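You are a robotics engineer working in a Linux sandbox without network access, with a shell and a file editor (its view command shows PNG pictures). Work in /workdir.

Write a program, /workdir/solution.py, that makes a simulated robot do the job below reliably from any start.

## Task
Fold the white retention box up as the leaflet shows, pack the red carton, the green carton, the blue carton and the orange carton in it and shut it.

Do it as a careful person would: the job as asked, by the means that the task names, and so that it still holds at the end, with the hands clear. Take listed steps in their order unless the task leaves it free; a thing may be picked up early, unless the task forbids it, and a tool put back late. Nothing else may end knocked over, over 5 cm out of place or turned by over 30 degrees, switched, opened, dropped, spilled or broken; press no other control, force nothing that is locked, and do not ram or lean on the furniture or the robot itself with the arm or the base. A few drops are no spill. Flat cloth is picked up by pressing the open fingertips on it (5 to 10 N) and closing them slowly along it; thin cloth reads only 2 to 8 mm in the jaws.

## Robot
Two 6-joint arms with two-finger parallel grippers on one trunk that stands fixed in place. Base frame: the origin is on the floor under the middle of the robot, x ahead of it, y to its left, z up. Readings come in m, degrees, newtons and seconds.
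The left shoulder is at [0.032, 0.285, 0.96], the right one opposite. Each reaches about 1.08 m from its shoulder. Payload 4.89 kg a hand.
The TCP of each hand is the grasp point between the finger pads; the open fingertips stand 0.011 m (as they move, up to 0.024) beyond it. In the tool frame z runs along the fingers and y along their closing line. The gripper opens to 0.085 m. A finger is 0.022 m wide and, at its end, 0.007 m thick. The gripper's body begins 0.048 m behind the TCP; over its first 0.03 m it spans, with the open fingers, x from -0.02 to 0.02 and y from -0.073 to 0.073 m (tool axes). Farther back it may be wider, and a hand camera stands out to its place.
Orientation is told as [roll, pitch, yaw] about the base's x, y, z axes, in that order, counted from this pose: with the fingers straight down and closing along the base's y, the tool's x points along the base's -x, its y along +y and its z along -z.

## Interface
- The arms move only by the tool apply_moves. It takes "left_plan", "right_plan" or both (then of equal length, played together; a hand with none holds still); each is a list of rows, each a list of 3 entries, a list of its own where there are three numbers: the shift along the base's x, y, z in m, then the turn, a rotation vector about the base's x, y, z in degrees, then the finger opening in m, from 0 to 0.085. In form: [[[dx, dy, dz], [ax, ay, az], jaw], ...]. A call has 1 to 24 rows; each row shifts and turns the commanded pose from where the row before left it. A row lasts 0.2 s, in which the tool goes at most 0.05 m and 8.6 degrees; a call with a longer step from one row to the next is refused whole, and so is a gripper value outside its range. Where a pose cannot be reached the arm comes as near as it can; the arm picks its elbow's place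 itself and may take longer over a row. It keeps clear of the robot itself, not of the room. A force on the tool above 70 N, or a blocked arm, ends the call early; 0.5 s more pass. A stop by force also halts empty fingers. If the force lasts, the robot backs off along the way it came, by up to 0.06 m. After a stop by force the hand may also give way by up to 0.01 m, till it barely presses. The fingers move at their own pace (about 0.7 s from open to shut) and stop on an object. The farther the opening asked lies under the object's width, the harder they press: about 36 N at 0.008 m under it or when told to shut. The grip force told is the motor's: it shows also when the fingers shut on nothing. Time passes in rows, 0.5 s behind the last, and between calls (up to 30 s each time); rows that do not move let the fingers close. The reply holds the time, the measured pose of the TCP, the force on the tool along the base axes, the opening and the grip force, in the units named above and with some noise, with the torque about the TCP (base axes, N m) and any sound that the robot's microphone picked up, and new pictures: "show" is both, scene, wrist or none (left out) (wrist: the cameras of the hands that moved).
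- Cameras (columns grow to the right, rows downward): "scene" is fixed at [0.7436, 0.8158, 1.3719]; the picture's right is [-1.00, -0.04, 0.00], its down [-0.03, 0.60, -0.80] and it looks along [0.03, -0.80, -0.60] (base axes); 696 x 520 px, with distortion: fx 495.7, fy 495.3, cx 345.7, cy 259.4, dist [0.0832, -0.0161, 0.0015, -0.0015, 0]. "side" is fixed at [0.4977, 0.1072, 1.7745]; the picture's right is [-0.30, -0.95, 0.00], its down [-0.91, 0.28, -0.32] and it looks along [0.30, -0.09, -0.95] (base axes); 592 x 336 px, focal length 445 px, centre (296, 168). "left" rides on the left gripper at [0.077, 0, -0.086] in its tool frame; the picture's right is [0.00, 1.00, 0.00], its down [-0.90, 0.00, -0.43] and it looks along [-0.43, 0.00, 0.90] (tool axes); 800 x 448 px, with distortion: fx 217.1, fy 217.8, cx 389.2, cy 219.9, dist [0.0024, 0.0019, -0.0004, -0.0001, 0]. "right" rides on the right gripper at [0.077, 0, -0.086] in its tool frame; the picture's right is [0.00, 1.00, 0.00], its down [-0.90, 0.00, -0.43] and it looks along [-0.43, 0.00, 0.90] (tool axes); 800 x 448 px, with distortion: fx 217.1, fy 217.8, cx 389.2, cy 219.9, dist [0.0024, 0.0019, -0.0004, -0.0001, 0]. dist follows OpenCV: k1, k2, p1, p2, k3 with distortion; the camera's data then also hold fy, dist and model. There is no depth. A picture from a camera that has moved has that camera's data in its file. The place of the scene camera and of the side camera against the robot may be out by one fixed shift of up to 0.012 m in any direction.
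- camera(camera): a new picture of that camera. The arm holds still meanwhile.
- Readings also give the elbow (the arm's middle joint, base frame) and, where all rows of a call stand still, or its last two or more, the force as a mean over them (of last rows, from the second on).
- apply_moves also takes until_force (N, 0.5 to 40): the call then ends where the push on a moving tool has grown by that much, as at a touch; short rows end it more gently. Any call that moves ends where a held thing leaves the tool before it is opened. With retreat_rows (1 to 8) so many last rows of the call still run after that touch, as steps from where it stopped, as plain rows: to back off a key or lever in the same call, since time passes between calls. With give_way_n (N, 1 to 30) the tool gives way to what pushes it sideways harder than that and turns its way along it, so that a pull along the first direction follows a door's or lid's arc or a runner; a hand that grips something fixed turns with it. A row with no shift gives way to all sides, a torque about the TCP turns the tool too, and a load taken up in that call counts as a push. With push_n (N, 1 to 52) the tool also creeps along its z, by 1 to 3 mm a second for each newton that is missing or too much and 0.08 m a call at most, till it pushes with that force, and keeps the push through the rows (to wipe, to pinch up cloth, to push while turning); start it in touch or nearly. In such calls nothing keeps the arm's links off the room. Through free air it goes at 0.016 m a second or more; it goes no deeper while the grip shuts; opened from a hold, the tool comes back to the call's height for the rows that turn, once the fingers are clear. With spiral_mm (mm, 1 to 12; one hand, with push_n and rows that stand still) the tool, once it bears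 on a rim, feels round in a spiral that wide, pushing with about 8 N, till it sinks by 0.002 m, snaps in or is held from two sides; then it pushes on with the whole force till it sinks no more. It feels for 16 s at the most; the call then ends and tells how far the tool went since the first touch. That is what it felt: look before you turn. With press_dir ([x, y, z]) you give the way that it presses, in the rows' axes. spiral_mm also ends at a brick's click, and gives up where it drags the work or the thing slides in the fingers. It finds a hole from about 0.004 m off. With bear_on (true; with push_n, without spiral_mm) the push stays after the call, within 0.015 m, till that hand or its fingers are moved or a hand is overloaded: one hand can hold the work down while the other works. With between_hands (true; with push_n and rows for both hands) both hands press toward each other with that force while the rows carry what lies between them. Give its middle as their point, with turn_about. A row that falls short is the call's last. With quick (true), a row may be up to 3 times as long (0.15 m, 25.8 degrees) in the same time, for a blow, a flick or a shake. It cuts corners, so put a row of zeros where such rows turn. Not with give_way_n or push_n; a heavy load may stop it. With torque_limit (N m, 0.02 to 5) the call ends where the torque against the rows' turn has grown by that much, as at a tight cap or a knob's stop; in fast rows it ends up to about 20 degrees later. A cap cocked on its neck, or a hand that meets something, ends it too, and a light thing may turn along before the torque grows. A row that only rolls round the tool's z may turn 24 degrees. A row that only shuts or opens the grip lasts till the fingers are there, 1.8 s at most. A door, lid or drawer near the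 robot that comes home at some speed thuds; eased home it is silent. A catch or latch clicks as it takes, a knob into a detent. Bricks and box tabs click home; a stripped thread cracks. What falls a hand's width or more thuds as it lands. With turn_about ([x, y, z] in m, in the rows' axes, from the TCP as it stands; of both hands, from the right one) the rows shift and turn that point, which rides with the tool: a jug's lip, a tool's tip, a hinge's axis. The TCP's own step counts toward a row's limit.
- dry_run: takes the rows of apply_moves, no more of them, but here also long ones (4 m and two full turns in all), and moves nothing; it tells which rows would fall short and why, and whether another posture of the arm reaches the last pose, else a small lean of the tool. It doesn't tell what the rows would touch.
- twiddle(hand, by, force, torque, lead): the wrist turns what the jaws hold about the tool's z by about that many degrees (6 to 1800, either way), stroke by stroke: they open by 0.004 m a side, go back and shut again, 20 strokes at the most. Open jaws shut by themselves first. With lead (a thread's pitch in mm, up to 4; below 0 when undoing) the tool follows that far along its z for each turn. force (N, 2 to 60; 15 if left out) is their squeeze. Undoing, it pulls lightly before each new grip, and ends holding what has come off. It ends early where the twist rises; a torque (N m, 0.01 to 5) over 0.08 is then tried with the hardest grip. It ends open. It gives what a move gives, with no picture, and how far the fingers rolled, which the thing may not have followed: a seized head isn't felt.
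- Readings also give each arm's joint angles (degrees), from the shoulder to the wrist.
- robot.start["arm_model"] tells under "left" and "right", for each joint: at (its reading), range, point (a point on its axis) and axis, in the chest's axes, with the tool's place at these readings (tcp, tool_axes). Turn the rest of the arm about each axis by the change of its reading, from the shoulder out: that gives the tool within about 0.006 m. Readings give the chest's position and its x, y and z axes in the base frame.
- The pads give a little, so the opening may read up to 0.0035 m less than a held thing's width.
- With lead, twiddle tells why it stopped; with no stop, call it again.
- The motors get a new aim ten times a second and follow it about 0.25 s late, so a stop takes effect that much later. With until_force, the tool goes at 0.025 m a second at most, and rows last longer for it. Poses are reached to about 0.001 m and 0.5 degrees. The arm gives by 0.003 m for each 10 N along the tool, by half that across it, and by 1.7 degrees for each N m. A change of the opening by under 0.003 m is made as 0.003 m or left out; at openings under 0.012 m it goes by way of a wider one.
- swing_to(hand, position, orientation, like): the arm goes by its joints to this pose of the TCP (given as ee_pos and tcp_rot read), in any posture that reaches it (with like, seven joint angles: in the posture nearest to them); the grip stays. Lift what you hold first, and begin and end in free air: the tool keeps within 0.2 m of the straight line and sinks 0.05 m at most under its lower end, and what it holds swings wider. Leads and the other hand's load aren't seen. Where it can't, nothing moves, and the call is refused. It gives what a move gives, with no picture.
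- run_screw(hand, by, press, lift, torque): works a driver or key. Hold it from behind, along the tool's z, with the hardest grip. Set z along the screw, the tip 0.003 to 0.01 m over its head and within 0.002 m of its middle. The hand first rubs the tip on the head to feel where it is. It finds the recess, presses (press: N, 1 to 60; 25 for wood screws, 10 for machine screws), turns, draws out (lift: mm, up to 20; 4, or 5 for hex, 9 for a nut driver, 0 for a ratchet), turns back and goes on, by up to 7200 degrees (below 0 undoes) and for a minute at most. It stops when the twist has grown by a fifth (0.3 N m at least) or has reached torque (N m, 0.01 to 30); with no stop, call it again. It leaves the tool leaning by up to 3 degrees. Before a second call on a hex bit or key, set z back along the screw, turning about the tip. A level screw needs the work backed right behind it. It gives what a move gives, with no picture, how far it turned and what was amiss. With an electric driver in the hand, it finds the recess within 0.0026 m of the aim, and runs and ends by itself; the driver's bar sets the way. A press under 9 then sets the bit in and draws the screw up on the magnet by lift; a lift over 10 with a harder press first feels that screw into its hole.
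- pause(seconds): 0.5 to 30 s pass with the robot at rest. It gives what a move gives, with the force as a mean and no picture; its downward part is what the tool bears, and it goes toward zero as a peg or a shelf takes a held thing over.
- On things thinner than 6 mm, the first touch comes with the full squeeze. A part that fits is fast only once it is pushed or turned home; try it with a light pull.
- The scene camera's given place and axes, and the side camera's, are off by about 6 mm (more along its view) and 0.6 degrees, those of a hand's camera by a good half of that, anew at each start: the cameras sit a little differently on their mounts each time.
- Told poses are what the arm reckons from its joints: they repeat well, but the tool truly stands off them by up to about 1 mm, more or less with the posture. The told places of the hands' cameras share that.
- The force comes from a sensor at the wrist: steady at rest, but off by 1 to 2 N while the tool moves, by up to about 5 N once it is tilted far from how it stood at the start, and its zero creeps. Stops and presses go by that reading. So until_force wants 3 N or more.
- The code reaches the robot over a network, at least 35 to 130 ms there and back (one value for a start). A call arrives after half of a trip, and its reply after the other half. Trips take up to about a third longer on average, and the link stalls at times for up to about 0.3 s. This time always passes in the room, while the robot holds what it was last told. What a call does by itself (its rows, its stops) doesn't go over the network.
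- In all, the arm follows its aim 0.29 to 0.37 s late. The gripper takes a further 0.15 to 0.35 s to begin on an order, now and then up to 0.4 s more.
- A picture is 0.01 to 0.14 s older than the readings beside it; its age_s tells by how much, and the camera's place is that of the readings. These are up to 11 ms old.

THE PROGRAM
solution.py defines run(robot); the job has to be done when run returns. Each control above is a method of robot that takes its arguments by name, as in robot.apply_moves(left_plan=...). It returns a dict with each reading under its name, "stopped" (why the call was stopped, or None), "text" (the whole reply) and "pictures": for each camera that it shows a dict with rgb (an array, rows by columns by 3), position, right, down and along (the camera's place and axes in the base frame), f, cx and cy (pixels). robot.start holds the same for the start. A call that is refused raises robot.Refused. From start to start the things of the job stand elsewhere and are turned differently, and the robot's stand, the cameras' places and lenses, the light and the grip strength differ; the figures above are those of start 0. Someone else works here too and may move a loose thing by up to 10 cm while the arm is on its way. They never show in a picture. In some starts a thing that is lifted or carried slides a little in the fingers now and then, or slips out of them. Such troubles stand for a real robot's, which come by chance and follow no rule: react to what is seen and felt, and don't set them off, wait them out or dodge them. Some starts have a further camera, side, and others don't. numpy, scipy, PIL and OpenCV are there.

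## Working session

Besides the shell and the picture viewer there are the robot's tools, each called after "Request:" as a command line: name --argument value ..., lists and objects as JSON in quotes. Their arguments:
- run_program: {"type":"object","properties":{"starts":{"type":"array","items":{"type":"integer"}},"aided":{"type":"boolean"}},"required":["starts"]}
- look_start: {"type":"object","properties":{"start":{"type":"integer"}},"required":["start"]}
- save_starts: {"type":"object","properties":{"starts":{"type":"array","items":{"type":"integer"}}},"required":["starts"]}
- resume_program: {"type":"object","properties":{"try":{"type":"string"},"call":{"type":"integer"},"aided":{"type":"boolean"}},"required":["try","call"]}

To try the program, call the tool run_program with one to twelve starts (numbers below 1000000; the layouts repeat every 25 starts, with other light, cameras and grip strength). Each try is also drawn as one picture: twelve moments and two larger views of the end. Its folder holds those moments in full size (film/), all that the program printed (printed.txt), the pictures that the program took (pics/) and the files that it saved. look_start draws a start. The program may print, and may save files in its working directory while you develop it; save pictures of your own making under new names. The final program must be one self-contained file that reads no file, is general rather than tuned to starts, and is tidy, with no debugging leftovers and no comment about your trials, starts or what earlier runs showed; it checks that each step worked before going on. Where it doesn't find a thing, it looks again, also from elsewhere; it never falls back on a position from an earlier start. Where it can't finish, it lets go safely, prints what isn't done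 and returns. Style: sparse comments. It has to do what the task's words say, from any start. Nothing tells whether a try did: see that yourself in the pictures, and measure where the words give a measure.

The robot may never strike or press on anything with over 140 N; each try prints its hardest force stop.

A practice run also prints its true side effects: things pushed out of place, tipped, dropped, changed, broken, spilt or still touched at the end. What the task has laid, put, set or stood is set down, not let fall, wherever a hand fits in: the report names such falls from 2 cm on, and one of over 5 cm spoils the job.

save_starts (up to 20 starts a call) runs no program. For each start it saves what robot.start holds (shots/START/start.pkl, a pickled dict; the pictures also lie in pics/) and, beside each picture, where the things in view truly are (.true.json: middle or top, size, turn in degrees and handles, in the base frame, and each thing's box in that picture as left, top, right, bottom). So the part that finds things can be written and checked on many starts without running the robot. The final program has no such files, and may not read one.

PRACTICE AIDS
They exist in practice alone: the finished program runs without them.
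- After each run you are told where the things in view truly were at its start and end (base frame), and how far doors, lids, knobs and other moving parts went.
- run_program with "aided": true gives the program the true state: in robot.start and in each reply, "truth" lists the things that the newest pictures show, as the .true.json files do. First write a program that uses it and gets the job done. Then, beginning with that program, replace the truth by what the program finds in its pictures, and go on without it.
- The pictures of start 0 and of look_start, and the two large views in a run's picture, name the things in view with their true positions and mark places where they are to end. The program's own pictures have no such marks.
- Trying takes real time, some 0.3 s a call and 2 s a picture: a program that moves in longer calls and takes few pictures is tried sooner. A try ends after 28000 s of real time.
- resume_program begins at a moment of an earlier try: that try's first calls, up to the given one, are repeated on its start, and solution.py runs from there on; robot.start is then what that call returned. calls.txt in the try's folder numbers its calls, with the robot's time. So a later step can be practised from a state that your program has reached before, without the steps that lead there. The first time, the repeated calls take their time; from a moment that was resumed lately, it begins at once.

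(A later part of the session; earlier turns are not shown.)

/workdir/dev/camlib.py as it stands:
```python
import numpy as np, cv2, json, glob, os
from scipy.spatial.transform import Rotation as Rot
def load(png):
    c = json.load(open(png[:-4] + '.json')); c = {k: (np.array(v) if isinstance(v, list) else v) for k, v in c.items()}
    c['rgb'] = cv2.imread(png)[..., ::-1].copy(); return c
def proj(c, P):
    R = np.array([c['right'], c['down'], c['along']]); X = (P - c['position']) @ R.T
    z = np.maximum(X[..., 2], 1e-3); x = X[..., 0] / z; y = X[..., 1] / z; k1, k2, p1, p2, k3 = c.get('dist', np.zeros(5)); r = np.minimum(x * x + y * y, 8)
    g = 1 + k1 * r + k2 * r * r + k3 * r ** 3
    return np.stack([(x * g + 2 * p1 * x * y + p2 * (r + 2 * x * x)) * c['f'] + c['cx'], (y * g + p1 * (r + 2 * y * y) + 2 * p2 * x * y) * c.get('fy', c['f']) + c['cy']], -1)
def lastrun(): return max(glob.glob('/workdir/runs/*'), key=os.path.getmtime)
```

```bash
cd /workdir/src; cat 5_pack.py dev.py build; cat ../dev/t4.py
```

```text
# Cartons

def search(b, colours):
    """Finds cartons on the table, from as many viewpoints as it takes."""
    best = {}
    for lean, y in ((28, 300), (0, 330), (18, 480), (18, 160)):
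        b.rest(L, F, lean=lean, y=y)
        views = b.views(b.shoot(L, F))
        for colour in colours:
            carton = find_carton(views, colour, b.edge)
            if carton and (colour not in best or carton.misfit < best[colour].misfit):
                best[colour] = carton
        if len(best) == len(colours) and all(carton.misfit < 2.5 for carton in best.values()):
            break
    b.cartons.update(best)
    for colour in colours:
        if colour not in best:
            raise Halt(f'the {colour} carton was not found')


def spot(b, hand, colour):
    """Looks at a carton from close above; whether it is clearly seen where it was expected."""
    before, carton = b.cartons[colour], find_carton(b.views(b.shoot(hand)), colour, b.edge)
    if carton is None:
        search(b, [colour])
        return False
    b.cartons[colour] = carton
    return carton.misfit < 3 and norm(carton.p - before.p) < 25


class Grasp:
    def __init__(self, carton, hand, quarter, lean, skew):
        camera = carton.yaw + 90 * quarter + skew
        along, across = vec(cos(camera), sin(camera), 0), vec(-sin(camera), cos(camera), 0)
        self.hand, self.width, self.R = hand, carton.size[1 - quarter % 2], tool(camera, *lean * along[:2])
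        self.opening = min(85, self.width + 20 + abs(skew))
        self.height = max(carton.size[2] - 14, 4 + 11 * abs(sin(lean)))
        self.tip = vec(*carton.p[:2], TABLE + self.height) - 7 * sin(lean) * along
        self.feet = np.array([self.tip + a * along + k * (self.opening / 2 + 8) * across
                              for a, k in product((-11, 0, 11, 25 * sin(lean)), (-1, 1))])
        self.awkward = abs(lean) + 30 * (quarter % 2) + 2 * abs(skew)

    def at(self, up=0, jaw=None, shift=0):
        return tip_at(self.tip + up * UP + shift, self.R, self.width)._replace(jaw=jaw or self.width - 10)


def choose_grasp(b, colour):
    carton, options = b.cartons[colour], []
    for hand, quarter, lean, skew in product((L, F), range(4), (0, 12, -12, 24, -24, 34, -34, 44, -44, -54), (0, -20, 20)):
        grasp = Grasp(carton, hand, quarter, lean, skew)
        if reachable(hand, grasp.at(), grasp.at(80)):
            room = min([other.distance(grasp.feet) for name, other in b.cartons.items() if name != colour] + [8])
            roll = abs(posture(hand, grasp.at())[1])
            options.append((grasp.awkward - 12 * room + roll / 30 + 80 * (OUT[hand] * carton.p[1] < 0), grasp))
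    if not options:
        raise Halt(f'the {colour} carton is out of reach')
    return min(options, key=lambda option: option[0])[1]


def pick(b, colour):
    for _ in range(6):
        grasp = choose_grasp(b, colour)
        hand = grasp.hand
        if b.tip(hand)[2] > 120 and norm(b.pose(hand).p - grasp.tip) > 200:
            b.rest(L, F)
        b.move(hand, *b.via(hand, grasp.at(80, 85)), still=2)
        if not spot(b, hand, colour):
            continue
        grasp = choose_grasp(b, colour)
        if grasp.hand != hand:
            continue
        b.move(hand, *b.via(hand, grasp.at(28, grasp.opening)), still=2)
        if b.move(hand, grasp.at(0, grasp.opening), step=5, until_force=8):
            b.move(hand, grasp.at(), still=2)
            if abs(b.width(hand) - grasp.width) < 5:
                return grasp
            b.move(hand, b.by(hand, jaw=grasp.opening), still=2)
        b.move(hand, b.by(hand, 80 * UP))
    raise Halt(f'the {colour} carton could not be gripped')


def carry(b, grasp, way, goal, opening):
    """Takes the gripped carton low along the way and sets it down."""
    hand = grasp.hand
    b.move(hand, grasp.at(28), step=20, holding=True)
    b.move(hand, *b.via(hand, way[0]), *way[1:], step=30, holding=True, still=1)
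    b.move(hand, b.shifted(goal, 22 * UP), step=20, holding=True)
    b.move(hand, b.shifted(goal, -3 * UP), step=4, holding=True, until_force=4)
    b.move(hand, b.by(hand, 0.7 * UP, opening), still=2)
    b.move(hand, b.by(hand, 90 * UP), still=1)


def let_go(b):
    """Sets down whatever is gripped and lifts the hands."""
    for hand in (L, F):
        if b.jaw[hand] > 10 and b.width(hand) > b.jaw[hand] + 4:
            b.move(hand, b.by(hand, (6 - b.tip(hand)[2]) * UP), step=4, until_force=4)
    withdraw(b)


def in_the_way(b, p, margin):
    """Whether the flat blank passes near this point on its way to the work place."""
    for x, y, yaw in np.linspace(b.state[:3], work_place(b), 12):
        q = (p - [x, y, 0]) @ turn(0, 0, yaw)
        if norm(np.maximum(abs(q[:2] - [0, 64]) - [145, 254], 0)) < margin:
            return True
    return False


def park(b, colour, grasp):
    """Sets a gripped carton down where it is out of the way and easy to reach."""
    hand, carton = grasp.hand, b.cartons[colour]
    spots = [vec(b.edge + x, OUT[hand] * y, carton.p[2]) for x, y in product((90, 180, 270), (400, 470, 540))]
    spots = [p for p in spots if not in_the_way(b, p, 80)
             and all(norm(other.p - p) > 100 for name, other in b.cartons.items() if name != colour)
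             and reachable(hand, tip_at(p, tool()), grasp.at(30, shift=p - carton.p))]
    if not spots:
        raise Halt(f'there is no free place for the {colour} carton')
    goal = min(spots, key=lambda p: norm(p - carton.p))
    b.cartons[colour] = carton._replace(p=goal)
    carry(b, grasp, [grasp.at(28, shift=goal - carton.p)], grasp.at(shift=goal - carton.p), grasp.opening)
    spot(b, hand, colour)


def clear_way(b):
    for _ in range(10):
        colours = [colour for colour, carton in b.cartons.items() if in_the_way(b, carton.p, 65)]
        if not colours:
            return b.rest(L, F)
        colour = max(colours, key=lambda c: abs(b.cartons[c].p[1]))
        try:
            park(b, colour, pick(b, colour))
        except (Blocked, Slipped):
            let_go(b)
            search(b, [colour])
    raise Halt("a carton stays in the blank's way")


def put_in(b, colour, slots):
    grasp = pick(b, colour)
    for _ in range(2):
        if grasp.awkward:
            park(b, colour, grasp)
            grasp = pick(b, colour)
    x, y = slots[colour] = max((slot for slot in product((38, -38), (28, -26)) if slot not in slots.values()),
                               key=lambda slot: OUT[grasp.hand] * slot[1])

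    def pose(x, y, up, lean=0):
        return b.at(vec(x, y, grasp.height + up), tool(180, 0, lean), grasp.width)._replace(jaw=grasp.at().jaw)

    if grasp.hand == L:
        way = [pose(200, max(b.tip(L)[1], 240), 28), pose(200, 240, 28), pose(150, 130, 35), pose(145, 40, 68)]
    else:
        way = [pose(40, -150, 28), pose(40, -125, 68)]
    lean = 5 if y < 0 else -3
    carry(b, grasp, way + [pose(x, y, 68, lean)], pose(x, y, 3, lean), grasp.width + 5)


def in_box(b, views, colour):
    return any((abs(b.local(view.ground(pixels.mean(0), TABLE + 24))[:2]) < [88, 70]).all()
               for view in views for pixels in patches(view, colour))


def pack(b, colour, slots):
    for _ in range(4):
        try:
            put_in(b, colour, slots)
        except (Blocked, Slipped):
            let_go(b)
        b.rest(L, F)
        if in_box(b, overview(b), colour):
            del b.cartons[colour]
            return
        slots.pop(colour, None)
        search(b, [colour])
    raise Halt(f'the {colour} carton did not get into the box')


# Shutting

def shut(b, *_):
    """L raises the back wall and lowers the lid; F holds the box at first and then guides the flap in."""
    def behind(back, angle, u, x, lean_x, lean_y, gap=0):
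        lid = Lid(b, back, angle)
        return b.touching(lid.point(x, u, -1.5 - gap), lid.axes[:, 1], tool(90, lean_x, lean_y))

    def lower(start, end, u_start, u_end):
        stages = graded(2 + (end - start) // 4, (start, u_start), (end, u_end))[1:]
        b.move(L, *[behind(90, a, u, 0, 0, max(80 - a, 12)) for a, u in stages], still=1)

    def at_flap(distance, height):
        return b.at(vec(0, 76.5 - distance, 54.6 + height), tool(-90, 0, -10), corner=(-11, 0))

    back, angle, ledge, press = b.angle('back'), b.angle('lid'), tool(-90, 0, -45), tool(-90, 0, -20)
    b.go({F: b.via(F, b.at(vec(-15, -90, 120), ledge)),
          L: [b.at(vec(-170, 260, 235), tool(135, -40)), b.at(vec(-170, 220, 120), tool(90, -60))]})
    b.move(F, b.at(vec(-15, -73, 64), ledge, corner=(11, 0)))
    b.press(F, 35, bear_on=True)
    b.expect({'back': 88, 'lid': 88})
    b.move(L, behind(back, angle, 110, -140, -55, 0, 10), behind(back, angle, 110, -74, -55, 0, 28))
    b.move(L, *chain(behind, 8, (back, angle, 110, -74, -55, 0, 15), (90, 0, 100, -74, -50, 10, 0)), still=1)
    b.move(L, *chain(behind, 5, (90, 0, 100, -74, -50, 10), (90, 10, 80, -68, -30, 35), (90, 28, 56, 0, 0, 48)), still=1)
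    lower(28, 42, 56, 56)
    lower(42, 53, 56, 56)
    b.move(F, b.by(F, 18 * UP), step=6)
    b.move(F, b.by(F, vec(0, -50, 5)), still=1)
    lower(53, 68, 56, 48)
    b.move(F, at_flap(195, 18), at_flap(172, 14))
    b.move(F, at_flap(162, 10), at_flap(150, 6), at_flap(138, 5), step=3, still=1)
    lower(68, 79, 48, 48)
    b.move(F, at_flap(160, 8), step=8)
    lower(79, 89, 48, 48)
    b.move(F, b.at(vec(0, -90, 105), press), b.at(vec(0, -52, 90), press))
    b.move(L, b.by(L, vec(0, 30, 60)))
    b.move(F, b.at(vec(0, -52, 59.5), press), step=3, still=2)
    b.dwell(2)
    b.move(F, b.by(F, 60 * UP), step=5)
    b.assume({'flap': 90, 'near wing': 90, 'far wing': 90})


def push_in(b):
    """Pushes the shut box clear of the table's edge."""
    R, distance = tool(180, -25), b.edge + 110 - b.origin[0]
    b.rest(L)
    b.move(F, b.at(vec(-125, 0, 100), R), b.at(vec(-108, 0, 22), R, corner=(-11, 0)))
    b.move(F, b.at(vec(distance - 93, 0, 22), R, corner=(-11, 0)), step=8, still=1)
    b.move(F, b.by(F, vec(-25, 0, 0)), b.by(F, vec(-30, 0, 110)))
    b.state[:2] += distance * b.axes[:2, 0]


def prepare(b):
    views = survey(b)
    search(b, list(HUES))
    clear_way(b)
    place(b, 8)
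    calibrate(b, views)


def finish(b):
    attempt(b, push_in)
    b.rest(L, F)


def job(b):
    slots = {}
    return [
        ("bring the blank to the table's edge", prepare),
        ('crease the far side', partial(fold, act=crack_far_side, least={'far': 9}, margin=9)),
        ('fold the sides up', partial(fold, act=raise_sides, least={'near': 87, 'far': 87}, margin=25)),
        ('fold the front ears in', partial(fold, act=fold_ears, least={'near front ear': 84, 'far front ear': 84}, margin=25)),
        ('fold the back ears in', partial(fold, act=fold_ears, least={'far back ear': 86, 'near back ear': 86}, margin=25)),
        ('fold and lock the front wall', partial(fold, act=fold_front, least={'front': 84, 'inner': 80}, margin=5)),
        ('fold the back wall up', partial(fold, act=raise_back, least={'back': 25}, margin=7)),
        ('fold the wings and the flap', partial(fold, act=fork_lid_parts, least={'near wing': 45, 'far wing': 45, 'flap': 50})),
        ('set the wings upright', partial(fold, act=press_wings, least={'near wing': 84, 'far wing': 84})),
        ('raise the back wall again', partial(fold, act=raise_back, least={'back': 30}, margin=9)),
        *[(f'pack the {colour} carton', partial(pack, colour=colour, slots=slots)) for colour in HUES],
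        ('shut the lid', partial(fold, act=shut, least={'back': 84, 'lid': 84})),
        ("push the box away from the table's edge", finish),
    ]


def run(robot):
    b = Bot(robot)
    steps = job(b)
    try:
        while steps:
            steps[0][1](b)
            steps.pop(0)
    except (Halt, robot.Refused) as trouble:
        print(f'Stopped: {trouble}. Not done: {"; ".join(name for name, _ in steps)}.')
        try:
            let_go(b)
            b.rest(L, F)
        except (Halt, robot.Refused):
            print('The hands could not be moved clear.')
# ---- development only
import pickle, hashlib, sys, time, traceback
np.set_printoptions(precision=1, suppress=True, linewidth=200)
_log = []; TRUTH = {}; FRESH = set(); LOOKS = []; SNAPS = []; CALLS = [0]; RESUME = None; STOP = None
def print(*a):
    _log.append(' '.join(str(x) for x in a)); open('log.txt', 'w').write('\n'.join(_log) + '\n')
NAMES = {'near': 'left side', 'far': 'right side', 'near front ear': 'left front ear', 'far front ear': 'right front ear', 'near back ear': 'left back ear', 'far back ear': 'right back ear',
         'front': 'front wall', 'top': 'wall top', 'inner': 'inner wall', 'back': 'back wall', 'lid': 'lid', 'near wing': 'left lid wing', 'far wing': 'right lid wing', 'flap': 'lid flap'}
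def abbr(n): return ''.join(w[0] for w in n.split()).upper() if ' ' in n else n
def true_name(n, side): n = NAMES[n]; return 'white retention box ' + (n if side > 0 else n.replace('left', 'X').replace('right', 'left').replace('X', 'right'))
def true_state(truth, side):
    t = truth['white retention box']; x = np.zeros(17); x[:3] = t['centre'][0] * 1000, side * t['centre'][1] * 1000, t['yaw'] if side > 0 else (360 - t['yaw']) % 360 - 180
    for n, k in BLANK.slot.items(): x[k] = truth.get(true_name(n, side), {'now': 0})['now']
    return x
def caller():
    f = sys._getframe(2)
    while f.f_code.co_name in ('move', 'feel', 'press', 'go', '_go', 'look', '_look', 'inspect', 'shoot', 'overview', 'fork') and f.f_back: f = f.f_back
    return f.f_code.co_name
def sim(b): return type(b.robot).__name__ == 'Sim'
O = {n: getattr(Bot, n) for n in ('note', 'go', 'look', 'shoot', 'views')}
def _note(b, o):
    CALLS[0] += 1; t = o.get('truth')
    if t:
        for x in (t.get('things', t) if isinstance(t, dict) else t): TRUTH[x['name']] = x; FRESH.add(x['name'])
    if o.get('heard'): print('   heard', o['heard'])
    if o.get('stopped') and 'as much' not in o['stopped']: print('   stop:', o['stopped'][:90])
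    return O['note'](b, o)
def _go(b, paths, **kw):
    try: return O['go'](b, paths, **kw)
    except Halt as e: print('  !!', type(e).__name__, str(e)[:80], 'in', caller()); raise
    finally:
        if len(paths) == 1 and (kw.get('still') or kw.get('until_force')):
            h = list(paths)[0]; print('  .', caller(), CALLS[0], h[0], 'tip', b.tip(h), 'F', b.axes.T @ b.mirror @ b.reading[b.real[h] + '_contact_force'], 'w %.1f' % b.width(h))
def _shoot(b, *cams):
    FRESH.clear(); pics = O['shoot'](b, *cams)
    if not sim(b):
        LOOKS.append(dict(tag=caller(), call=CALLS[0], side=b.side, truth=dict(TRUTH), fresh=set(FRESH), state=b.state.copy(), bent=set(b.bent), mounts=dict(b.mounts), edge=b.edge,
                          pics={n: {**{k: v for k, v in p.items() if k != 'rgb'}, 'md5': hashlib.md5(np.ascontiguousarray(p['rgb'])).hexdigest()} for n, p in pics.items()}))
        pickle.dump(LOOKS, open('looks.pkl', 'wb'))
    return pics
def _look(b, *hands):
    bent = set(b.bent); t = time.process_time(); views = []
    if sim(b): b.shoot(*hands); b.state = true_state(TRUTH, b.side); b.bent = set()
    else:
        try: views = O['look'](b, *hands)
        except Halt: print('  !! look failed', len(LOOKS) - 1); raise
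    s = 'L%d %s t=%.0f %s' % (len(LOOKS) - 1, caller(), b.reading['time_s'], b.state[:3])
    if views: s += ' sup %.2f cpu %.0f' % (support(b.state, views), time.process_time() - t)
    tr = true_state(TRUTH, b.side) if TRUTH else None
    if TRUTH: s += ' err %s' % (b.state - tr)[:3]
    for n, k in BLANK.slot.items():
        known = TRUTH and true_name(n, b.side) in FRESH
        if n in bent or known and abs(tr[k] - b.state[k]) > 3: s += ' %s=%.0f' % (abbr(n), b.state[k]) + ('(%.0f)' % tr[k] if known else '')
    print(s); return views
Bot.note, Bot.go, Bot.look, Bot.shoot = _note, _go, _look, _shoot
_find, _job, _run, _choose = find_carton, job, run, choose_grasp
def find_carton(views, colour, edge):
    c = _find(views, colour, edge); t = TRUTH.get(colour + ' carton')
    print('  carton', colour, c and (c.p[:2], round(c.yaw), int(c.size[2]), round(c.misfit, 1)), c and t and c.p[:2] - np.array(t['centre'][:2]) * [1000, 1000 * views[0].handed])
    return c
def choose_grasp(b, colour):
    g = _choose(b, colour); print('  grasp', colour, g.hand, g.awkward); return g
def job(b):
    steps = _job(b); slots = steps[10][1].keywords['slots']
    def wrap(i, f):
        def g(b):
            SNAPS.append(dict(step=i, call=CALLS[0] + (RESUME or {}).get('call', 0), side=b.side, state=b.state.tolist(), edge=b.edge and float(b.edge), mounts={k: v.tolist() for k, v in b.mounts.items()}, heard=b.heard,
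                              cartons={k: (c.p.tolist(), float(c.yaw), c.size.tolist()) for k, c in b.cartons.items()}, slots=dict(slots), jaw={k: float(v) for k, v in b.jaw.items()}))
            pickle.dump(SNAPS, open('snaps.pkl', 'wb')); print('== step', i, steps[i][0], 'call', CALLS[0], *(('edge %.1f' % b.edge, b.mounts) if i == 1 else ()))
            try: f(b)
            except Halt: raise
            except Exception: print(traceback.format_exc()); raise
        return g
    if sim(b): use_truth(b)
    if RESUME:
        b.face(RESUME['side']); b.state = np.array(RESUME['state']); b.edge = RESUME['edge']; b.mounts = {k: np.array(v) for k, v in RESUME['mounts'].items()}; b.heard = RESUME['heard']; b.jaw = RESUME['jaw']
        b.cartons = {k: Carton(np.array(p), y, np.array(s), 0) for k, (p, y, s) in RESUME['cartons'].items()}; slots.update(RESUME['slots'])
    return [(n, wrap(i, f)) for i, (n, f) in enumerate(steps)][(RESUME or {}).get('step', 0):STOP]
def use_truth(b):
    g = globals(); b.note(b.robot.start); b.face(1 if cos(TRUTH['white retention box']['yaw']) > 0 else -1); b.edge = b.robot.edge; b.state = true_state(TRUTH, b.side)
    carton = lambda views, n, edge: Carton(b.mirror @ TRUTH[n + ' carton']['centre'] * 1000, b.side * TRUTH[n + ' carton']['yaw'], vec(66, 36, 21), 0)
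    b.cartons = {n: carton(0, n, 0) for n in HUES}; Bot.views = lambda b, p: []
    g.update(survey=lambda b: b.rest(L, F), calibrate=lambda b, v: None, find_carton=carton, in_box=lambda b, v, n: (abs(b.local(carton(0, n, 0).p)[:2]) < [88, 70]).all())
#!/usr/bin/env python
"""build [final | dev] [stop=N] [resume=RUN:STEP]"""
import sys, glob, pickle
src = ''.join(open(f).read() for f in sorted(glob.glob('/workdir/src/[1-5]_*.py'))); opts = dict(a.split('=') for a in sys.argv[2:])
if sys.argv[1] == 'dev':
    src += open('/workdir/src/dev.py').read()
    if 'stop' in opts: src += 'STOP = %s\n' % opts['stop']
    if 'resume' in opts:
        run, step = opts['resume'].split(':'); d = glob.glob('/workdir/runs/%s*' % run)[0]
        snap = [s for s in pickle.load(open(d + '/snaps.pkl', 'rb')) if s['step'] == int(step)][0]; src += 'RESUME = %r\n' % snap; print(d, 'call', snap['call'])
open(opts.get('out', '/workdir/solution.py'), 'w').write(src)
import rep, time, numpy as np, pickle, sys, os
from lay import layout
T = layout(int(sys.argv[1])); b = T['white retention box']; os.system('../src/build dev out=../tmp/prog%s.py' % sys.argv[1])
kw = dict(mu=0.9, mut=0.4, box=(*b['centre'][:2], b['yaw']), cartons={n: (*T[n + ' carton']['centre'][:2], T[n + ' carton']['yaw']) for n in rep.COL})
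S, ns = rep.play(['../tmp/prog%s.py' % sys.argv[1]], **{**kw, **(eval('dict(%s)' % sys.argv[2]) if len(sys.argv) > 2 else {})})
if len(sys.argv) > 3: exec(sys.argv[3], ns)
t = time.time(); ns['run'](S); print('%.0f s sim, %.0f s real, %d calls, gap %.3f' % (S.d.time, time.time() - t, S.calls, S.gap), S.touch, getattr(S, 'hgap', None), {k: round(float(v)) for k, v in S.minq.items()})
pickle.dump(S.frames, open('../tmp/frames.pkl', 'wb'))
```

```bash
cd /workdir/dev; wc rep.py kin.py tk.py; cat rep.py; cat ../last ../mont
```

```text
  214  2878 20395 rep.py
   34   462  2124 kin.py
   20   240  1677 tk.py
  268  3580 24196 total
"""My own rough stand-in for the robot and the blank, for checking motion geometry offline."""
import numpy as np, mujoco, cv2, sys, os
from scipy.spatial.transform import Rotation as Rot
from scipy.spatial import ConvexHull
import kin
R0 = np.diag([-1., 1., -1.]); T = 0.003; ZT = 0.74
def mir(P): return [(-x, y) for x, y in P]
def flip(P): return [(x, -y) for x, y in P]
def rect(x0, x1, y0, y1): return [(x0, y0), (x1, y0), (x1, y1), (x0, y1)]
EAR = [(94.5, 73.2), (142.5, 73.2), (142.5, 112.5), (132.5, 132.4), (94.5, 132.4)]
WING = [(87, 136), (95.8, 138), (104.7, 143.7), (113.3, 153), (121.5, 165.3), (129.4, 181), (131.7, 190), (131.7, 248.5), (87, 266)]
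PAN = {'base': (None, None, None, rect(-91.4, 91.4, -76.5, 76.5), 0),
       'right side': ('base', (91.4, 0), (0, -1), rect(91.4, 144.4, -73.2, 73.2), 146), 'left side': ('base', (-91.4, 0), (0, 1), rect(-144.4, -91.4, -73.2, 73.2), 146),
       'right back ear': ('right side', (118, 73.2), (1, 0), EAR, 48), 'left back ear': ('left side', (-118, 73.2), (1, 0), mir(EAR), 48),
       'right front ear': ('right side', (118, -73.2), (-1, 0), flip(EAR), 48), 'left front ear': ('left side', (-118, -73.2), (-1, 0), mir(flip(EAR)), 48),
       'front wall': ('base', (0, -76.5), (-1, 0), rect(-92, 92, -129.6, -76.5), 183), 'wall top': ('front wall', (0, -129.6), (-1, 0), rect(-88.5, 88.5, -136.4, -129.6), 177),
       'inner wall': ('wall top', (0, -136.4), (-1, 0), [(-88.3, -136.4), (88.3, -136.4), (85.5, -186.6), (-85.5, -186.6)], 176),
       'back wall': ('base', (0, 76.5), (1, 0), rect(-91.4, 91.4, 76.5, 129.7), 183), 'lid': ('back wall', (0, 129.7), (1, 0), rect(-87, 87, 129.7, 272.7), 174),
       'right lid wing': ('lid', (87, 201), (0, -1), WING, 130), 'left lid wing': ('lid', (-87, 201), (0, 1), mir(WING), 130),
       'lid flap': ('lid', (0, 272.7), (1, 0), [(-82.5, 272.7), (82.5, 272.7), (70.7, 317.5), (-70.7, 317.5)], 165)}
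COL = {'red': (.7, .1, .08), 'green': (.05, .45, .2), 'blue': (.08, .15, .6), 'orange': (.85, .35, .05)}
def s(v): return ' '.join('%.6g' % x for x in np.ravel(v))
class Refused(Exception): pass
class Sim:
    Refused = Refused
    def __init__(S, box=(0.749, -0.095, -2), cartons=None, edge=0.58, ela=16, ty=1.62, mu=0.6, mut=0.5, lock=True, hands=None, pics=False, init=None):
        S.edge = edge * 1000; S.ela = np.radians(ela); S.lock = lock; S.pics = pics; A = []; X = []; S.nm = 0
        def mesh(V): S.nm += 1; A.append(f'<mesh name="m{S.nm}" vertex="{s(V)}"/>'); return f'type="mesh" mesh="m{S.nm}"'
        def panel(n, o):
            par, pv, ax, P, L = PAN[n]; pv = np.array(pv or (0, 0)) / 1000; P = np.array(P) / 1000 - pv
            g = f'<geom name="{n}" {mesh([(x, y, z) for x, y in P for z in (-T / 2, T / 2)])} density="150" rgba=".85 .84 .8 1" friction="{mut}" contype="1" conaffinity="7"/>'
            kids = ''.join(panel(k, pv) for k in PAN if PAN[k][0] == n)
            if par is None: return f'<body name="{n}" pos="{box[0]} {box[1]} {ZT + T / 2}" euler="0 0 {box[2]}"><freejoint name="base"/>{g}{kids}</body>'
            return f'<body name="{n}" pos="{s(pv - o)} 0"><joint name="{n}" axis="{s(ax)} 0" stiffness="{ty * L / 1000 / S.ela}" damping="{L * 1e-4}" armature="3e-5" range="-60 175"/>{g}{kids}</body>'
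        def bar(a, b, w, t):
            a, b = np.array(a), np.array(b); d = (b - a) / np.linalg.norm(b - a) * t / 2; n = np.array([-d[1], d[0]])
            return mesh([(x, *p) for p in (a + n, a - n, b + n, b - n, a - d * .8, b + d * .8) for x in (-w, w)])
        EQ = []; AC = []; hands = hands or {'left': (0.54, 0.2, 1.04), 'right': (0.56, -0.3, 1.03)}
        for h, ct, ca in (('left', 2, 5), ('right', 4, 3)):
            G = f'rgba=".1 .1 .1 1" contype="{ct}" conaffinity="{ca}" friction="{mu}" priority="1"'; F = ''
            for k in (1, -1):
                F += f'''<body pos="0 {k * .0132} -.0775" gravcomp="1"><joint name="{h}{k}a" axis="{k} 0 0" armature="2e-3" damping=".3"/><geom name="{h} link{k}" {bar((0, 0), (k * .037, .044), .0195, .011)} {G} mass=".03"/>
<body pos="0 {k * .037} .044" gravcomp="1"><joint name="{h}{k}b" axis="{-k} 0 0" armature="1e-3"/><geom name="{h} pad{k}" type="box" size=".011 .0035 .01875" pos="0 {-k * .0042} .0258" {G.replace('.1 .1 .1', '.25 .25 .25')} mass=".03"/>
<geom name="{h} foll{k}" {mesh([(x, k * y, z) for x in (-.0075, .0075) for y, z in ((-.004, -.005), (-.004, .03), (.001, .03), (.005, .008), (.023, -.003), (.02, -.012))])} {G} mass=".02"/></body></body>
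<body pos="0 {k * .0306} -.0835" gravcomp="1"><joint name="{h}{k}c" axis="{k} 0 0" armature="1e-3"/><geom name="{h} drv{k}" {bar((0, 0), (k * .0315, -.0038), .0075, .011)} {G} mass=".01"/><geom name="{h} cpl{k}" {bar((k * .0315, -.0038), (k * .0376, .0435), .0135, .011)} {G} mass=".02"/></body>'''
                EQ += [f'<joint joint1="{h}{k}{j}" joint2="{h}1a" solref=".003 1" solimp=".99 .999 .001"/>' for j in 'abc' if (k, j) != (1, 'a')]
            p = s(hands[h])
            X.append(f'''<body name="{h}m" mocap="true" pos="{p}" quat="0 0 1 0"/><body name="{h}" pos="{p}" quat="0 0 1 0" gravcomp="1"><freejoint name="{h}"/><inertial pos="0 0 0" mass="2" diaginertia=".02 .02 .02"/>
<geom name="{h} body" type="cylinder" size=".0375 .028" pos="0 0 -.112" {G}/><geom name="{h} palm" type="box" size=".02 .03 .011" pos="0 0 -.075" {G}/><geom name="{h} wrist" type="cylinder" size=".041 .07" pos="0 0 -.21" {G}/>
<geom name="{h} cam" type="box" size=".014 .018 .014" pos=".084 0 -.101" euler="0 -25 0" {G}/><geom name="{h} stalk" type="box" size=".025 .005 .004" pos=".055 0 -.12" {G}/>{F}</body>''')
            EQ.append(f'<weld body1="{h}m" body2="{h}" solref="-250 -12" solimp=".9 .9 .001" torquescale="1"/>')
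            AC.append(f'<position name="{h}" joint="{h}1a" kp="120" forcerange="-4 4"/>')
        for j in ('front wall', 'wall top', 'inner wall'): EQ.append(f'<joint name="lock {j}" joint1="{j}" polycoef="1.5708 0 0 0 0" active="false" solref=".004 1" solimp=".99 .999 .001"/>')
        cartons = cartons or {'red': (0.802, 0.389, -116), 'green': (0.9, 0.381, 128), 'blue': (0.67, -0.389, -167), 'orange': (0.922, -0.333, 96)}
        for n, c in cartons.items(): X.append(f'<body name="{n}" pos="{c[0]} {c[1]} {ZT + .0105}" euler="0 0 {c[2]}"><freejoint/><geom name="{n}" type="box" size=".033 .018 .0105" mass=".02" rgba="{s(COL[n])} 1" friction="{mut}" contype="1" conaffinity="7"/></body>')
        B = panel('base', None); EX = ''
        xml = f'''<mujoco><compiler angle="degree"/><option timestep="0.001" cone="elliptic" impratio="30" noslip_iterations="2" integrator="implicitfast"/><default><geom solref=".003 1" solimp=".99 .998 .001"/></default><asset>{''.join(A)}</asset><worldbody>
<geom name="table" type="box" size=".4 1 .02" pos="{edge + .4} 0 {ZT - .02}" rgba=".36 .38 .38 1" friction="{mut}" contype="1" conaffinity="7"/>{B}{''.join(X)}</worldbody>
<contact>{EX}<exclude body1="front wall" body2="inner wall"/></contact><equality>{''.join(EQ)}</equality><actuator>{''.join(AC)}</actuator></mujoco>'''
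        m = S.m = mujoco.MjModel.from_xml_string(xml); d = S.d = mujoco.MjData(m); m.dof_armature[:3] = .15; m.dof_armature[3:6] = 1e-3; m.dof_armature[6:20] = 3e-4; mujoco.mj_setConst(m, d); mujoco.mj_forward(m, d)
        S.names = [m.joint(i + 1).name for i in range(14)]; S.ja = np.array([m.joint(n).qposadr[0] for n in S.names]); S.cartons = cartons; S.peak = np.zeros(14); S.len = np.array([PAN[n][4] for n in S.names]) / 146
        assert [m.joint(i + 1).name for i in range(14)] == S.names or print([m.joint(i + 1).name for i in range(14)])
        S.H = ('left', 'right'); S.aim = {h: S.pose(h) for h in S.H}; S.lag = {h: S.pose(h) for h in S.H}; S.jaw = {h: .085 for h in S.H}; S.jw = dict(S.jaw); S.bear = {h: None for h in S.H}
        S.own = np.array([0 if m.geom(g).name.startswith('left ') and m.geom(g).name not in PAN else 1 if m.geom(g).name.startswith('right ') and m.geom(g).name not in PAN else -1 for g in range(m.ngeom)])
        S.F = np.zeros((2, 3)); S.touch = {}; S.locked = False; S.frames = []; S.every = None; S.minq = {}; S.faces = None; S.calls = 0; S.fmax = 0; S.sound = None
        for n, (peak, now) in (init or {}).items():
            for i, k in enumerate(S.names):
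                if k.endswith(n): S.peak[i] = peak; d.qpos[S.ja[i]] = m.qpos_spring[S.ja[i]] = np.radians(now)
        S.run(0.2); S.start = S.read(None, 'both')
    def pose(S, h): b = S.d.body(h); return b.xpos.copy(), b.xmat.reshape(3, 3).copy()
    def width(S, h): return max(0., 2 * (.0055 + .0575 * np.sin(np.radians(40.06) - S.d.joint(h + '1a').qpos[0])))
    def run(S, t):
        m, d = S.m, S.d; f6 = np.zeros(6)
        for _ in range(round(t / .01)):
            for i, h in enumerate(S.H):
                p, R = S.aim[h]
                if S.bear[h] is not None:
                    n, F = S.bear[h]; p = p + n * np.clip((F + S.F[i] @ n) * .0015, -.02, .02) * .01; S.aim[h] = (p, R)
                q, Q = S.lag[h]; q = q + (p - q) * .09; Q = Rot.from_rotvec(Rot.from_matrix(R @ Q.T).as_rotvec() * .09).as_matrix() @ Q if abs(R - Q).max() > 1e-5 else Q; S.lag[h] = (q, Q)
                d.mocap_pos[i] = q; mujoco.mju_mat2Quat(d.mocap_quat[i], Q.ravel())
                S.jw[h] += np.clip(S.jaw[h] - S.jw[h], -.0012, .0012); w = S.jw[h] - (0.004 if S.jw[h] < .0005 else 0); d.ctrl[i] = np.radians(40.06) - np.arcsin((w / 2 - .0055) / .0575)
            for _ in range(5):
                mujoco.mj_step(m, d, 2); q = d.qpos[S.ja]
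            r = m.qpos_spring[S.ja]; S.peak = np.maximum(S.peak, np.degrees(q)); r = r + np.maximum(.65 * (q - .175) - r, 0) * .012 + np.minimum(q + .2 + np.maximum(r, 0) * 1.5 - r, 0) * .012; m.qpos_spring[S.ja] = r
            m.jnt_stiffness[1:15] = S.len * np.interp(S.peak, [0, 10, 20, 35, 60, 85, 104, 180], [1.2, 1.2, .85, .65, .4, .22, .15, .13])
            if S.lock and not S.locked and (abs(np.degrees(q[6:9]) - 90) < 12).all() and abs(np.degrees(q[6:9]).sum() - 270) < 9:
                S.locked = True; d.eq_active[-3:] = 1; S.sound = 'a click'
            F = np.zeros((2, 3))
            for c in range(d.ncon):
                k = d.contact[c]; a, b = S.own[k.geom1], S.own[k.geom2]
                if a < 0 and b < 0: continue
                mujoco.mj_contactForce(m, d, c, f6); f = k.frame.reshape(3, 3).T @ f6[:3]
                if a >= 0: F[a] -= f
                if b >= 0: F[b] += f
                n = (m.geom(k.geom1).name, m.geom(k.geom2).name)
                if f6[0] > .2 and not any('pad' in x for x in n): S.touch[n] = max(S.touch.get(n, (0,)), (round(float(f6[0]), 1), round(d.time, 1)))
            S.F += (F - S.F) * .4; S.fmax = max(S.fmax, np.linalg.norm(S.F, axis=1).max())
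            if S.every and round(d.time * 100) % round(S.every * 100) == 0: S.frames.append((d.time, d.geom_xpos.copy(), d.geom_xmat.copy()))
    def clear(S, poses):
        C = {}
        for h in S.H:
            p, R = poses[h]; q = kin.ik(h, p, R)
            if q is None or (q < kin.LO).any() or (q > kin.HI).any(): return -1, f'{h} joints {q}'
            P = kin.fk(h, q, True)[2]; L = lambda a, b, r: [(*(a + (b - a) * t), r) for t in np.linspace(0, 1, 6)]
            up = P[6] - R[:, 2] * .05; w1 = P[5] + (P[5] - P[6]) * .5; w0 = P[4] + (P[4] - P[5]) * .4
            C[h] = np.array(L(P[1], P[2], .06) + L(P[3], P[4], .045) + L(w0, P[5], .043) + L(w1, P[6], .043) + L(up, p - R[:, 2] * .15, .04))
            low = (C[h][:30, 2] - C[h][:30, 3] - ZT)[C[h][:30, 0] > .52]
            if len(low) and low.min() < .01: return -1, f'{h} arm at the table'
            S.minq[h] = min(S.minq.get(h, 99), q[2])
        a, b = C['left'], C['right']
        return (np.linalg.norm(a[:, None, :3] - b[None, :, :3], axis=2) - a[:, None, 3] - b[None, :, 3]).min(), 'arms meet'
    def apply_moves(S, left_plan=None, right_plan=None, show=None, until_force=None, push_n=None, press_dir=None, bear_on=False, **kw):
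        plans = {h: p for h, p in zip(S.H, (left_plan, right_plan)) if p}; stop = None; extra = {}; S.calls += 1
        n = len(next(iter(plans.values())))
        if not 1 <= n <= 24 or any(len(p) != n or any(np.linalg.norm(r[0]) > .05 or np.linalg.norm(r[1]) > (24 if np.linalg.norm(np.cross(r[1], S.pose(h)[1][:, 2])) < .3 else 8.6) or not 0 <= r[2] <= .085 for r in p) for h, p in plans.items()): raise Refused('rows')
        for h in S.H:
            if h in plans: S.bear[h] = None
        F0 = S.F.copy()
        if push_n:
            for h in plans: S.bear[h] = (np.array(press_dir, float) / np.linalg.norm(press_dir) if press_dir is not None else S.aim[h][1][:, 2].copy(), push_n)
            for _ in range(60):
                if all(-S.F[S.H.index(h)] @ S.bear[h][0] > push_n * .8 for h in plans): break
                S.run(.05)
        for i in range(n):
            nxt = {h: (S.aim[h][0] + plans[h][i][0], Rot.from_rotvec(np.radians(plans[h][i][1])).as_matrix() @ S.aim[h][1]) if h in plans else S.aim[h] for h in S.H}
            c, why = S.clear(nxt); S.gap = min(getattr(S, 'gap', 1), c)
            if c < 0.005: extra[next(iter(plans)) + ' hand out of reach, approached as far as the arm can'] = f'row {i + 1} {why} {c:.3f}'; break
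            k = max([10] + [int(np.linalg.norm(p[i][0]) / .025 / .02) for p in plans.values() if until_force])
            for h in plans: S.jaw[h] = plans[h][i][2]
            for _ in range(k):
                for h in plans: S.aim[h] = (S.aim[h][0] + np.array(plans[h][i][0]) / k, Rot.from_rotvec(np.radians(plans[h][i][1]) / k).as_matrix() @ S.aim[h][1])
                S.run(.02)
                for h in plans:
                    j = S.H.index(h)
                    S.over = getattr(S, 'over', 0) * .7 + (np.linalg.norm(S.F[j]) > 70)
                    if S.over > 1.6: stop = f'stopped in row {i + 1} ({h} hand): the force on the tool passed its limit'
                    if until_force and np.linalg.norm(S.F[j] - F0[j]) > until_force: stop = f'stopped in row {i + 1} ({h} hand): the force on the tool changed by as much as was asked'
                if stop: break
            if np.linalg.norm(S.pose('left')[0] - S.pose('right')[0]) < .25:
                g = min((round(mujoco.mj_geomDistance(S.m, S.d, a, b, .05, None) or 1, 4), S.m.geom(a).name, S.m.geom(b).name, round(S.d.time)) for a in np.flatnonzero(S.own == 0) for b in np.flatnonzero(S.own == 1))
                S.hgap = min(getattr(S, 'hgap', (1,)), g)
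            if stop:
                for h in plans: S.aim[h] = S.lag[h] = S.pose(h)
                break
            if all(not np.any(p[i][0]) and not np.any(p[i][1]) for p in plans.values()):
                for _ in range(16):
                    if all(abs(S.jaw[h] - S.jw[h]) < 1e-6 for h in plans): break
                    S.run(.1)
        S.run(.6)
        if not bear_on:
            for h in plans: S.bear[h] = None
        o = S.read(stop, show, plans); o.update(extra); S.run(.15); return o
    def pause(S, seconds): S.run(seconds); return S.read(None)
    def camera(S, camera): o = S.read(None); o['pictures'] = {camera: S.picture(camera)} if S.pics else {camera: None}; return o
    def picture(S, c):
        if c in S.H:
            p, R = S.pose(c); o = dict(position=p + R @ [.077, 0, -.086], right=R[:, 1], down=R @ [-.9023, 0, -.4311], along=R @ [-.4311, 0, .9023], f=217.1, cx=389.2, cy=219.9); size = (800, 448)
        else: o = look([.7436, .8158, 1.3719], [.77, 0, .75], 495., (696, 520)) if c == 'scene' else look([.5, .1, 1.77], [.8, 0, .74], 445., (592, 336)); size = (696, 520) if c == 'scene' else (592, 336)
        o['rgb'] = S.render(o, size, skip=(c + ' cam', c + ' stalk')); o['age_s'] = .03; return o
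    def read(S, stop, show=None, moved=('left', 'right')):
        o = {'stopped': stop, 'text': '', 'time_s': round(S.d.time, 1), 'pictures': {}}
        if S.sound: o['sound'] = S.sound; S.sound = None
        for i, h in enumerate(S.H):
            p, R = S.pose(h); q = kin.ik(h, p, R)
            o.update({h + '_ee_pos': p.round(4).tolist(), h + '_tcp_rot': Rot.from_matrix(R @ R0).as_euler('xyz', degrees=True).round(2).tolist(), h + '_contact_force': S.F[i].round(1).tolist(), h + '_ft_torque': [0, 0, 0], h + '_width': round(S.width(h), 4), h + '_finger_force': 0., h + '_joint angles': np.insert(q if q is not None else np.zeros(6), 2, 0).tolist()})
        if show and S.pics:
            for c in ([] if show == 'scene' else list(moved)) + ([] if show == 'wrist' else ['scene']): o['pictures'][c] = S.picture(c)
        def thing(n, b):
            b = S.d.body(b); R = b.xmat.reshape(3, 3); return dict(name=n, centre=b.xpos.round(4).tolist(), yaw=round(np.degrees(np.arctan2(R[1, 0], R[0, 0])), 1), tilt=round(np.degrees(np.arccos(min(1, R[2, 2])))))
        o['truth'] = [thing('white retention box', 'base')] + [thing(n + ' carton', n) for n in S.cartons] + [dict(name='white retention box ' + n, now=round(np.degrees(S.d.qpos[a]), 1)) for n, a in zip(S.names, S.ja)]
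        return o
    def render(S, c, size, state=None, skip=()):
        m = S.m
        if S.faces is None:
            S.faces = []
                z = m.geom_size[g]; t = m.geom_type[g]
                if t == 7: a = m.mesh_vertadr[m.geom_dataid[g]]; V = m.mesh_vert[a:a + m.mesh_vertnum[m.geom_dataid[g]]].astype(float)
                elif t == 6: V = np.array([(x, y, w) for x in (-1, 1) for y in (-1, 1) for w in (-1, 1)]) * z
                else: V = np.array([(z[0] * np.cos(a), z[0] * np.sin(a), w * z[1]) for a in np.arange(12) * np.pi / 6 for w in (-1, 1)])
                for e in np.unique(ConvexHull(V).equations.round(3), axis=0):
                    P = V[abs(V @ e[:3] + e[3] - (V @ e[:3] + e[3]).max()) < 3e-4]
                    if len(P) < 3: continue
                    u = P[0] - P.mean(0); v = np.cross(e[:3], u); S.faces.append((g, P[np.argsort(np.arctan2((P - P.mean(0)) @ v, (P - P.mean(0)) @ u))], e[:3]))
        xp, xm = state or (S.d.geom_xpos, S.d.geom_xmat); W, H = size; img = np.full((H, W, 3), 150, np.uint8); zb = np.zeros((H, W), np.float32); C = np.array([c['right'], c['down'], c['along']])
        for g, P, n in S.faces:
            if m.geom(g).name in skip: continue
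            R = xm[g].reshape(3, 3); X = (P @ R.T + xp[g] - c['position']) @ C.T; nw = R @ n; nc = C @ nw; d0 = nc @ X[0]
            if d0 >= -1e-6 or X[:, 2].max() < .02: continue
            if X[:, 2].min() < .02:
                Y = []
                for a, b in zip(X, np.roll(X, -1, 0)):
                    if a[2] >= .02: Y.append(a)
                    if (a[2] >= .02) != (b[2] >= .02): Y.append(a + (b - a) * (.02 - a[2]) / (b[2] - a[2]))
                X = np.array(Y)
            uv = X[:, :2] / X[:, 2:] * c['f'] + [c['cx'], c['cy']]; a = np.clip(uv.min(0).astype(int) - 1, 0, size); b = np.clip(uv.max(0).astype(int) + 2, 0, size)
            if (b <= a).any(): continue
            u, v = np.arange(a[0], b[0], dtype='f4')[None], np.arange(a[1], b[1], dtype='f4')[:, None]; k = np.ones((b[1] - a[1], b[0] - a[0]), bool)
            for p, q in zip(uv, np.roll(uv, -1, 0)): k &= (q[0] - p[0]) * (v - p[1]) - (q[1] - p[1]) * (u - p[0]) <= 0
            iz = (nc[0] * (u - c['cx']) / c['f'] + nc[1] * (v - c['cy']) / c['f'] + nc[2]) / d0; Z = zb[a[1]:b[1], a[0]:b[0]]; k &= iz > Z; Z[k] = iz[k]
            col = m.geom_rgba[g, :3] * (.62 + .3 * nw @ [.45, .25, .85]); img[a[1]:b[1], a[0]:b[0]][k] = np.clip(col * 255 + (25 * nw @ [.3, .6, .7] + 15 if S.own[g] >= 0 else 0), 0, 255)
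        return img
    def film(S, path, eye, at, times, cols=4, size=(480, 360), f=520):
        ims = []
        for t in times:
            tt, xp, xm = min(S.frames, key=lambda a: abs(a[0] - t)); im = S.render(look(eye, at, f, size), size, (xp, xm)); cv2.putText(im, '%.1f' % tt, (4, 16), 0, .5, (255, 255, 0)); ims.append(im)
        while len(ims) % cols: ims.append(ims[0] * 0)
        cv2.imwrite(path, np.vstack([np.hstack(ims[i:i + cols]) for i in range(0, len(ims), cols)])[..., ::-1])
def look(eye, at, f, size):
    z = np.subtract(at, eye); z /= np.linalg.norm(z); x = np.cross(z, [0, 0, 1]); x /= np.linalg.norm(x)
    return dict(position=np.array(eye, float), right=x, down=np.cross(z, x), along=z, f=f, cx=size[0] / 2, cy=size[1] / 2)
def play(files, **kw):
    S = Sim(**kw); S.every = 0.2; ns = {}; exec(compile(''.join(open(f).read() for f in files), 'prog', 'exec'), ns); S.ns = ns
    return S, ns
#!/bin/bash
d=$(ls -dt /workdir/runs/* | head -1); echo $d; date; cut -c1-${1:-230} $d/log.txt
#!/usr/bin/env python
import sys, glob, cv2, numpy as np, os
d = max(glob.glob('/workdir/runs/*'), key=os.path.getmtime)
pat = sys.argv[1]; crop = eval(sys.argv[2]) if len(sys.argv) > 2 else None; cols = int(sys.argv[3]) if len(sys.argv) > 3 else 4; sc = float(sys.argv[4]) if len(sys.argv) > 4 else 1
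fs = sorted(glob.glob(pat if pat.startswith('/') else d + '/pics/' + pat + '.png'))
if len(sys.argv) > 5: fs = eval('fs' + sys.argv[5])
ims = []
for f in fs:
    im = cv2.imread(f)
    if crop: im = im[crop[1]:crop[3], crop[0]:crop[2]]
    im = cv2.resize(im, None, fx=sc, fy=sc, interpolation=cv2.INTER_AREA if sc < 1 else cv2.INTER_CUBIC)
    im = (255 * (im / 255.) ** 0.7).astype(np.uint8); cv2.putText(im, os.path.basename(f)[:-4], (3, 14), 0, .45, (0, 255, 255)); ims.append(im)
H = max(i.shape[0] for i in ims); W = max(i.shape[1] for i in ims)
ims = [cv2.copyMakeBorder(i, 0, H - i.shape[0], 0, W - i.shape[1], 0) for i in ims]
while len(ims) % cols: ims.append(ims[0] * 0)
cv2.imwrite('/workdir/tmp/a.png', np.vstack([np.hstack(ims[i:i + cols]) for i in range(0, len(ims), cols)]))
```

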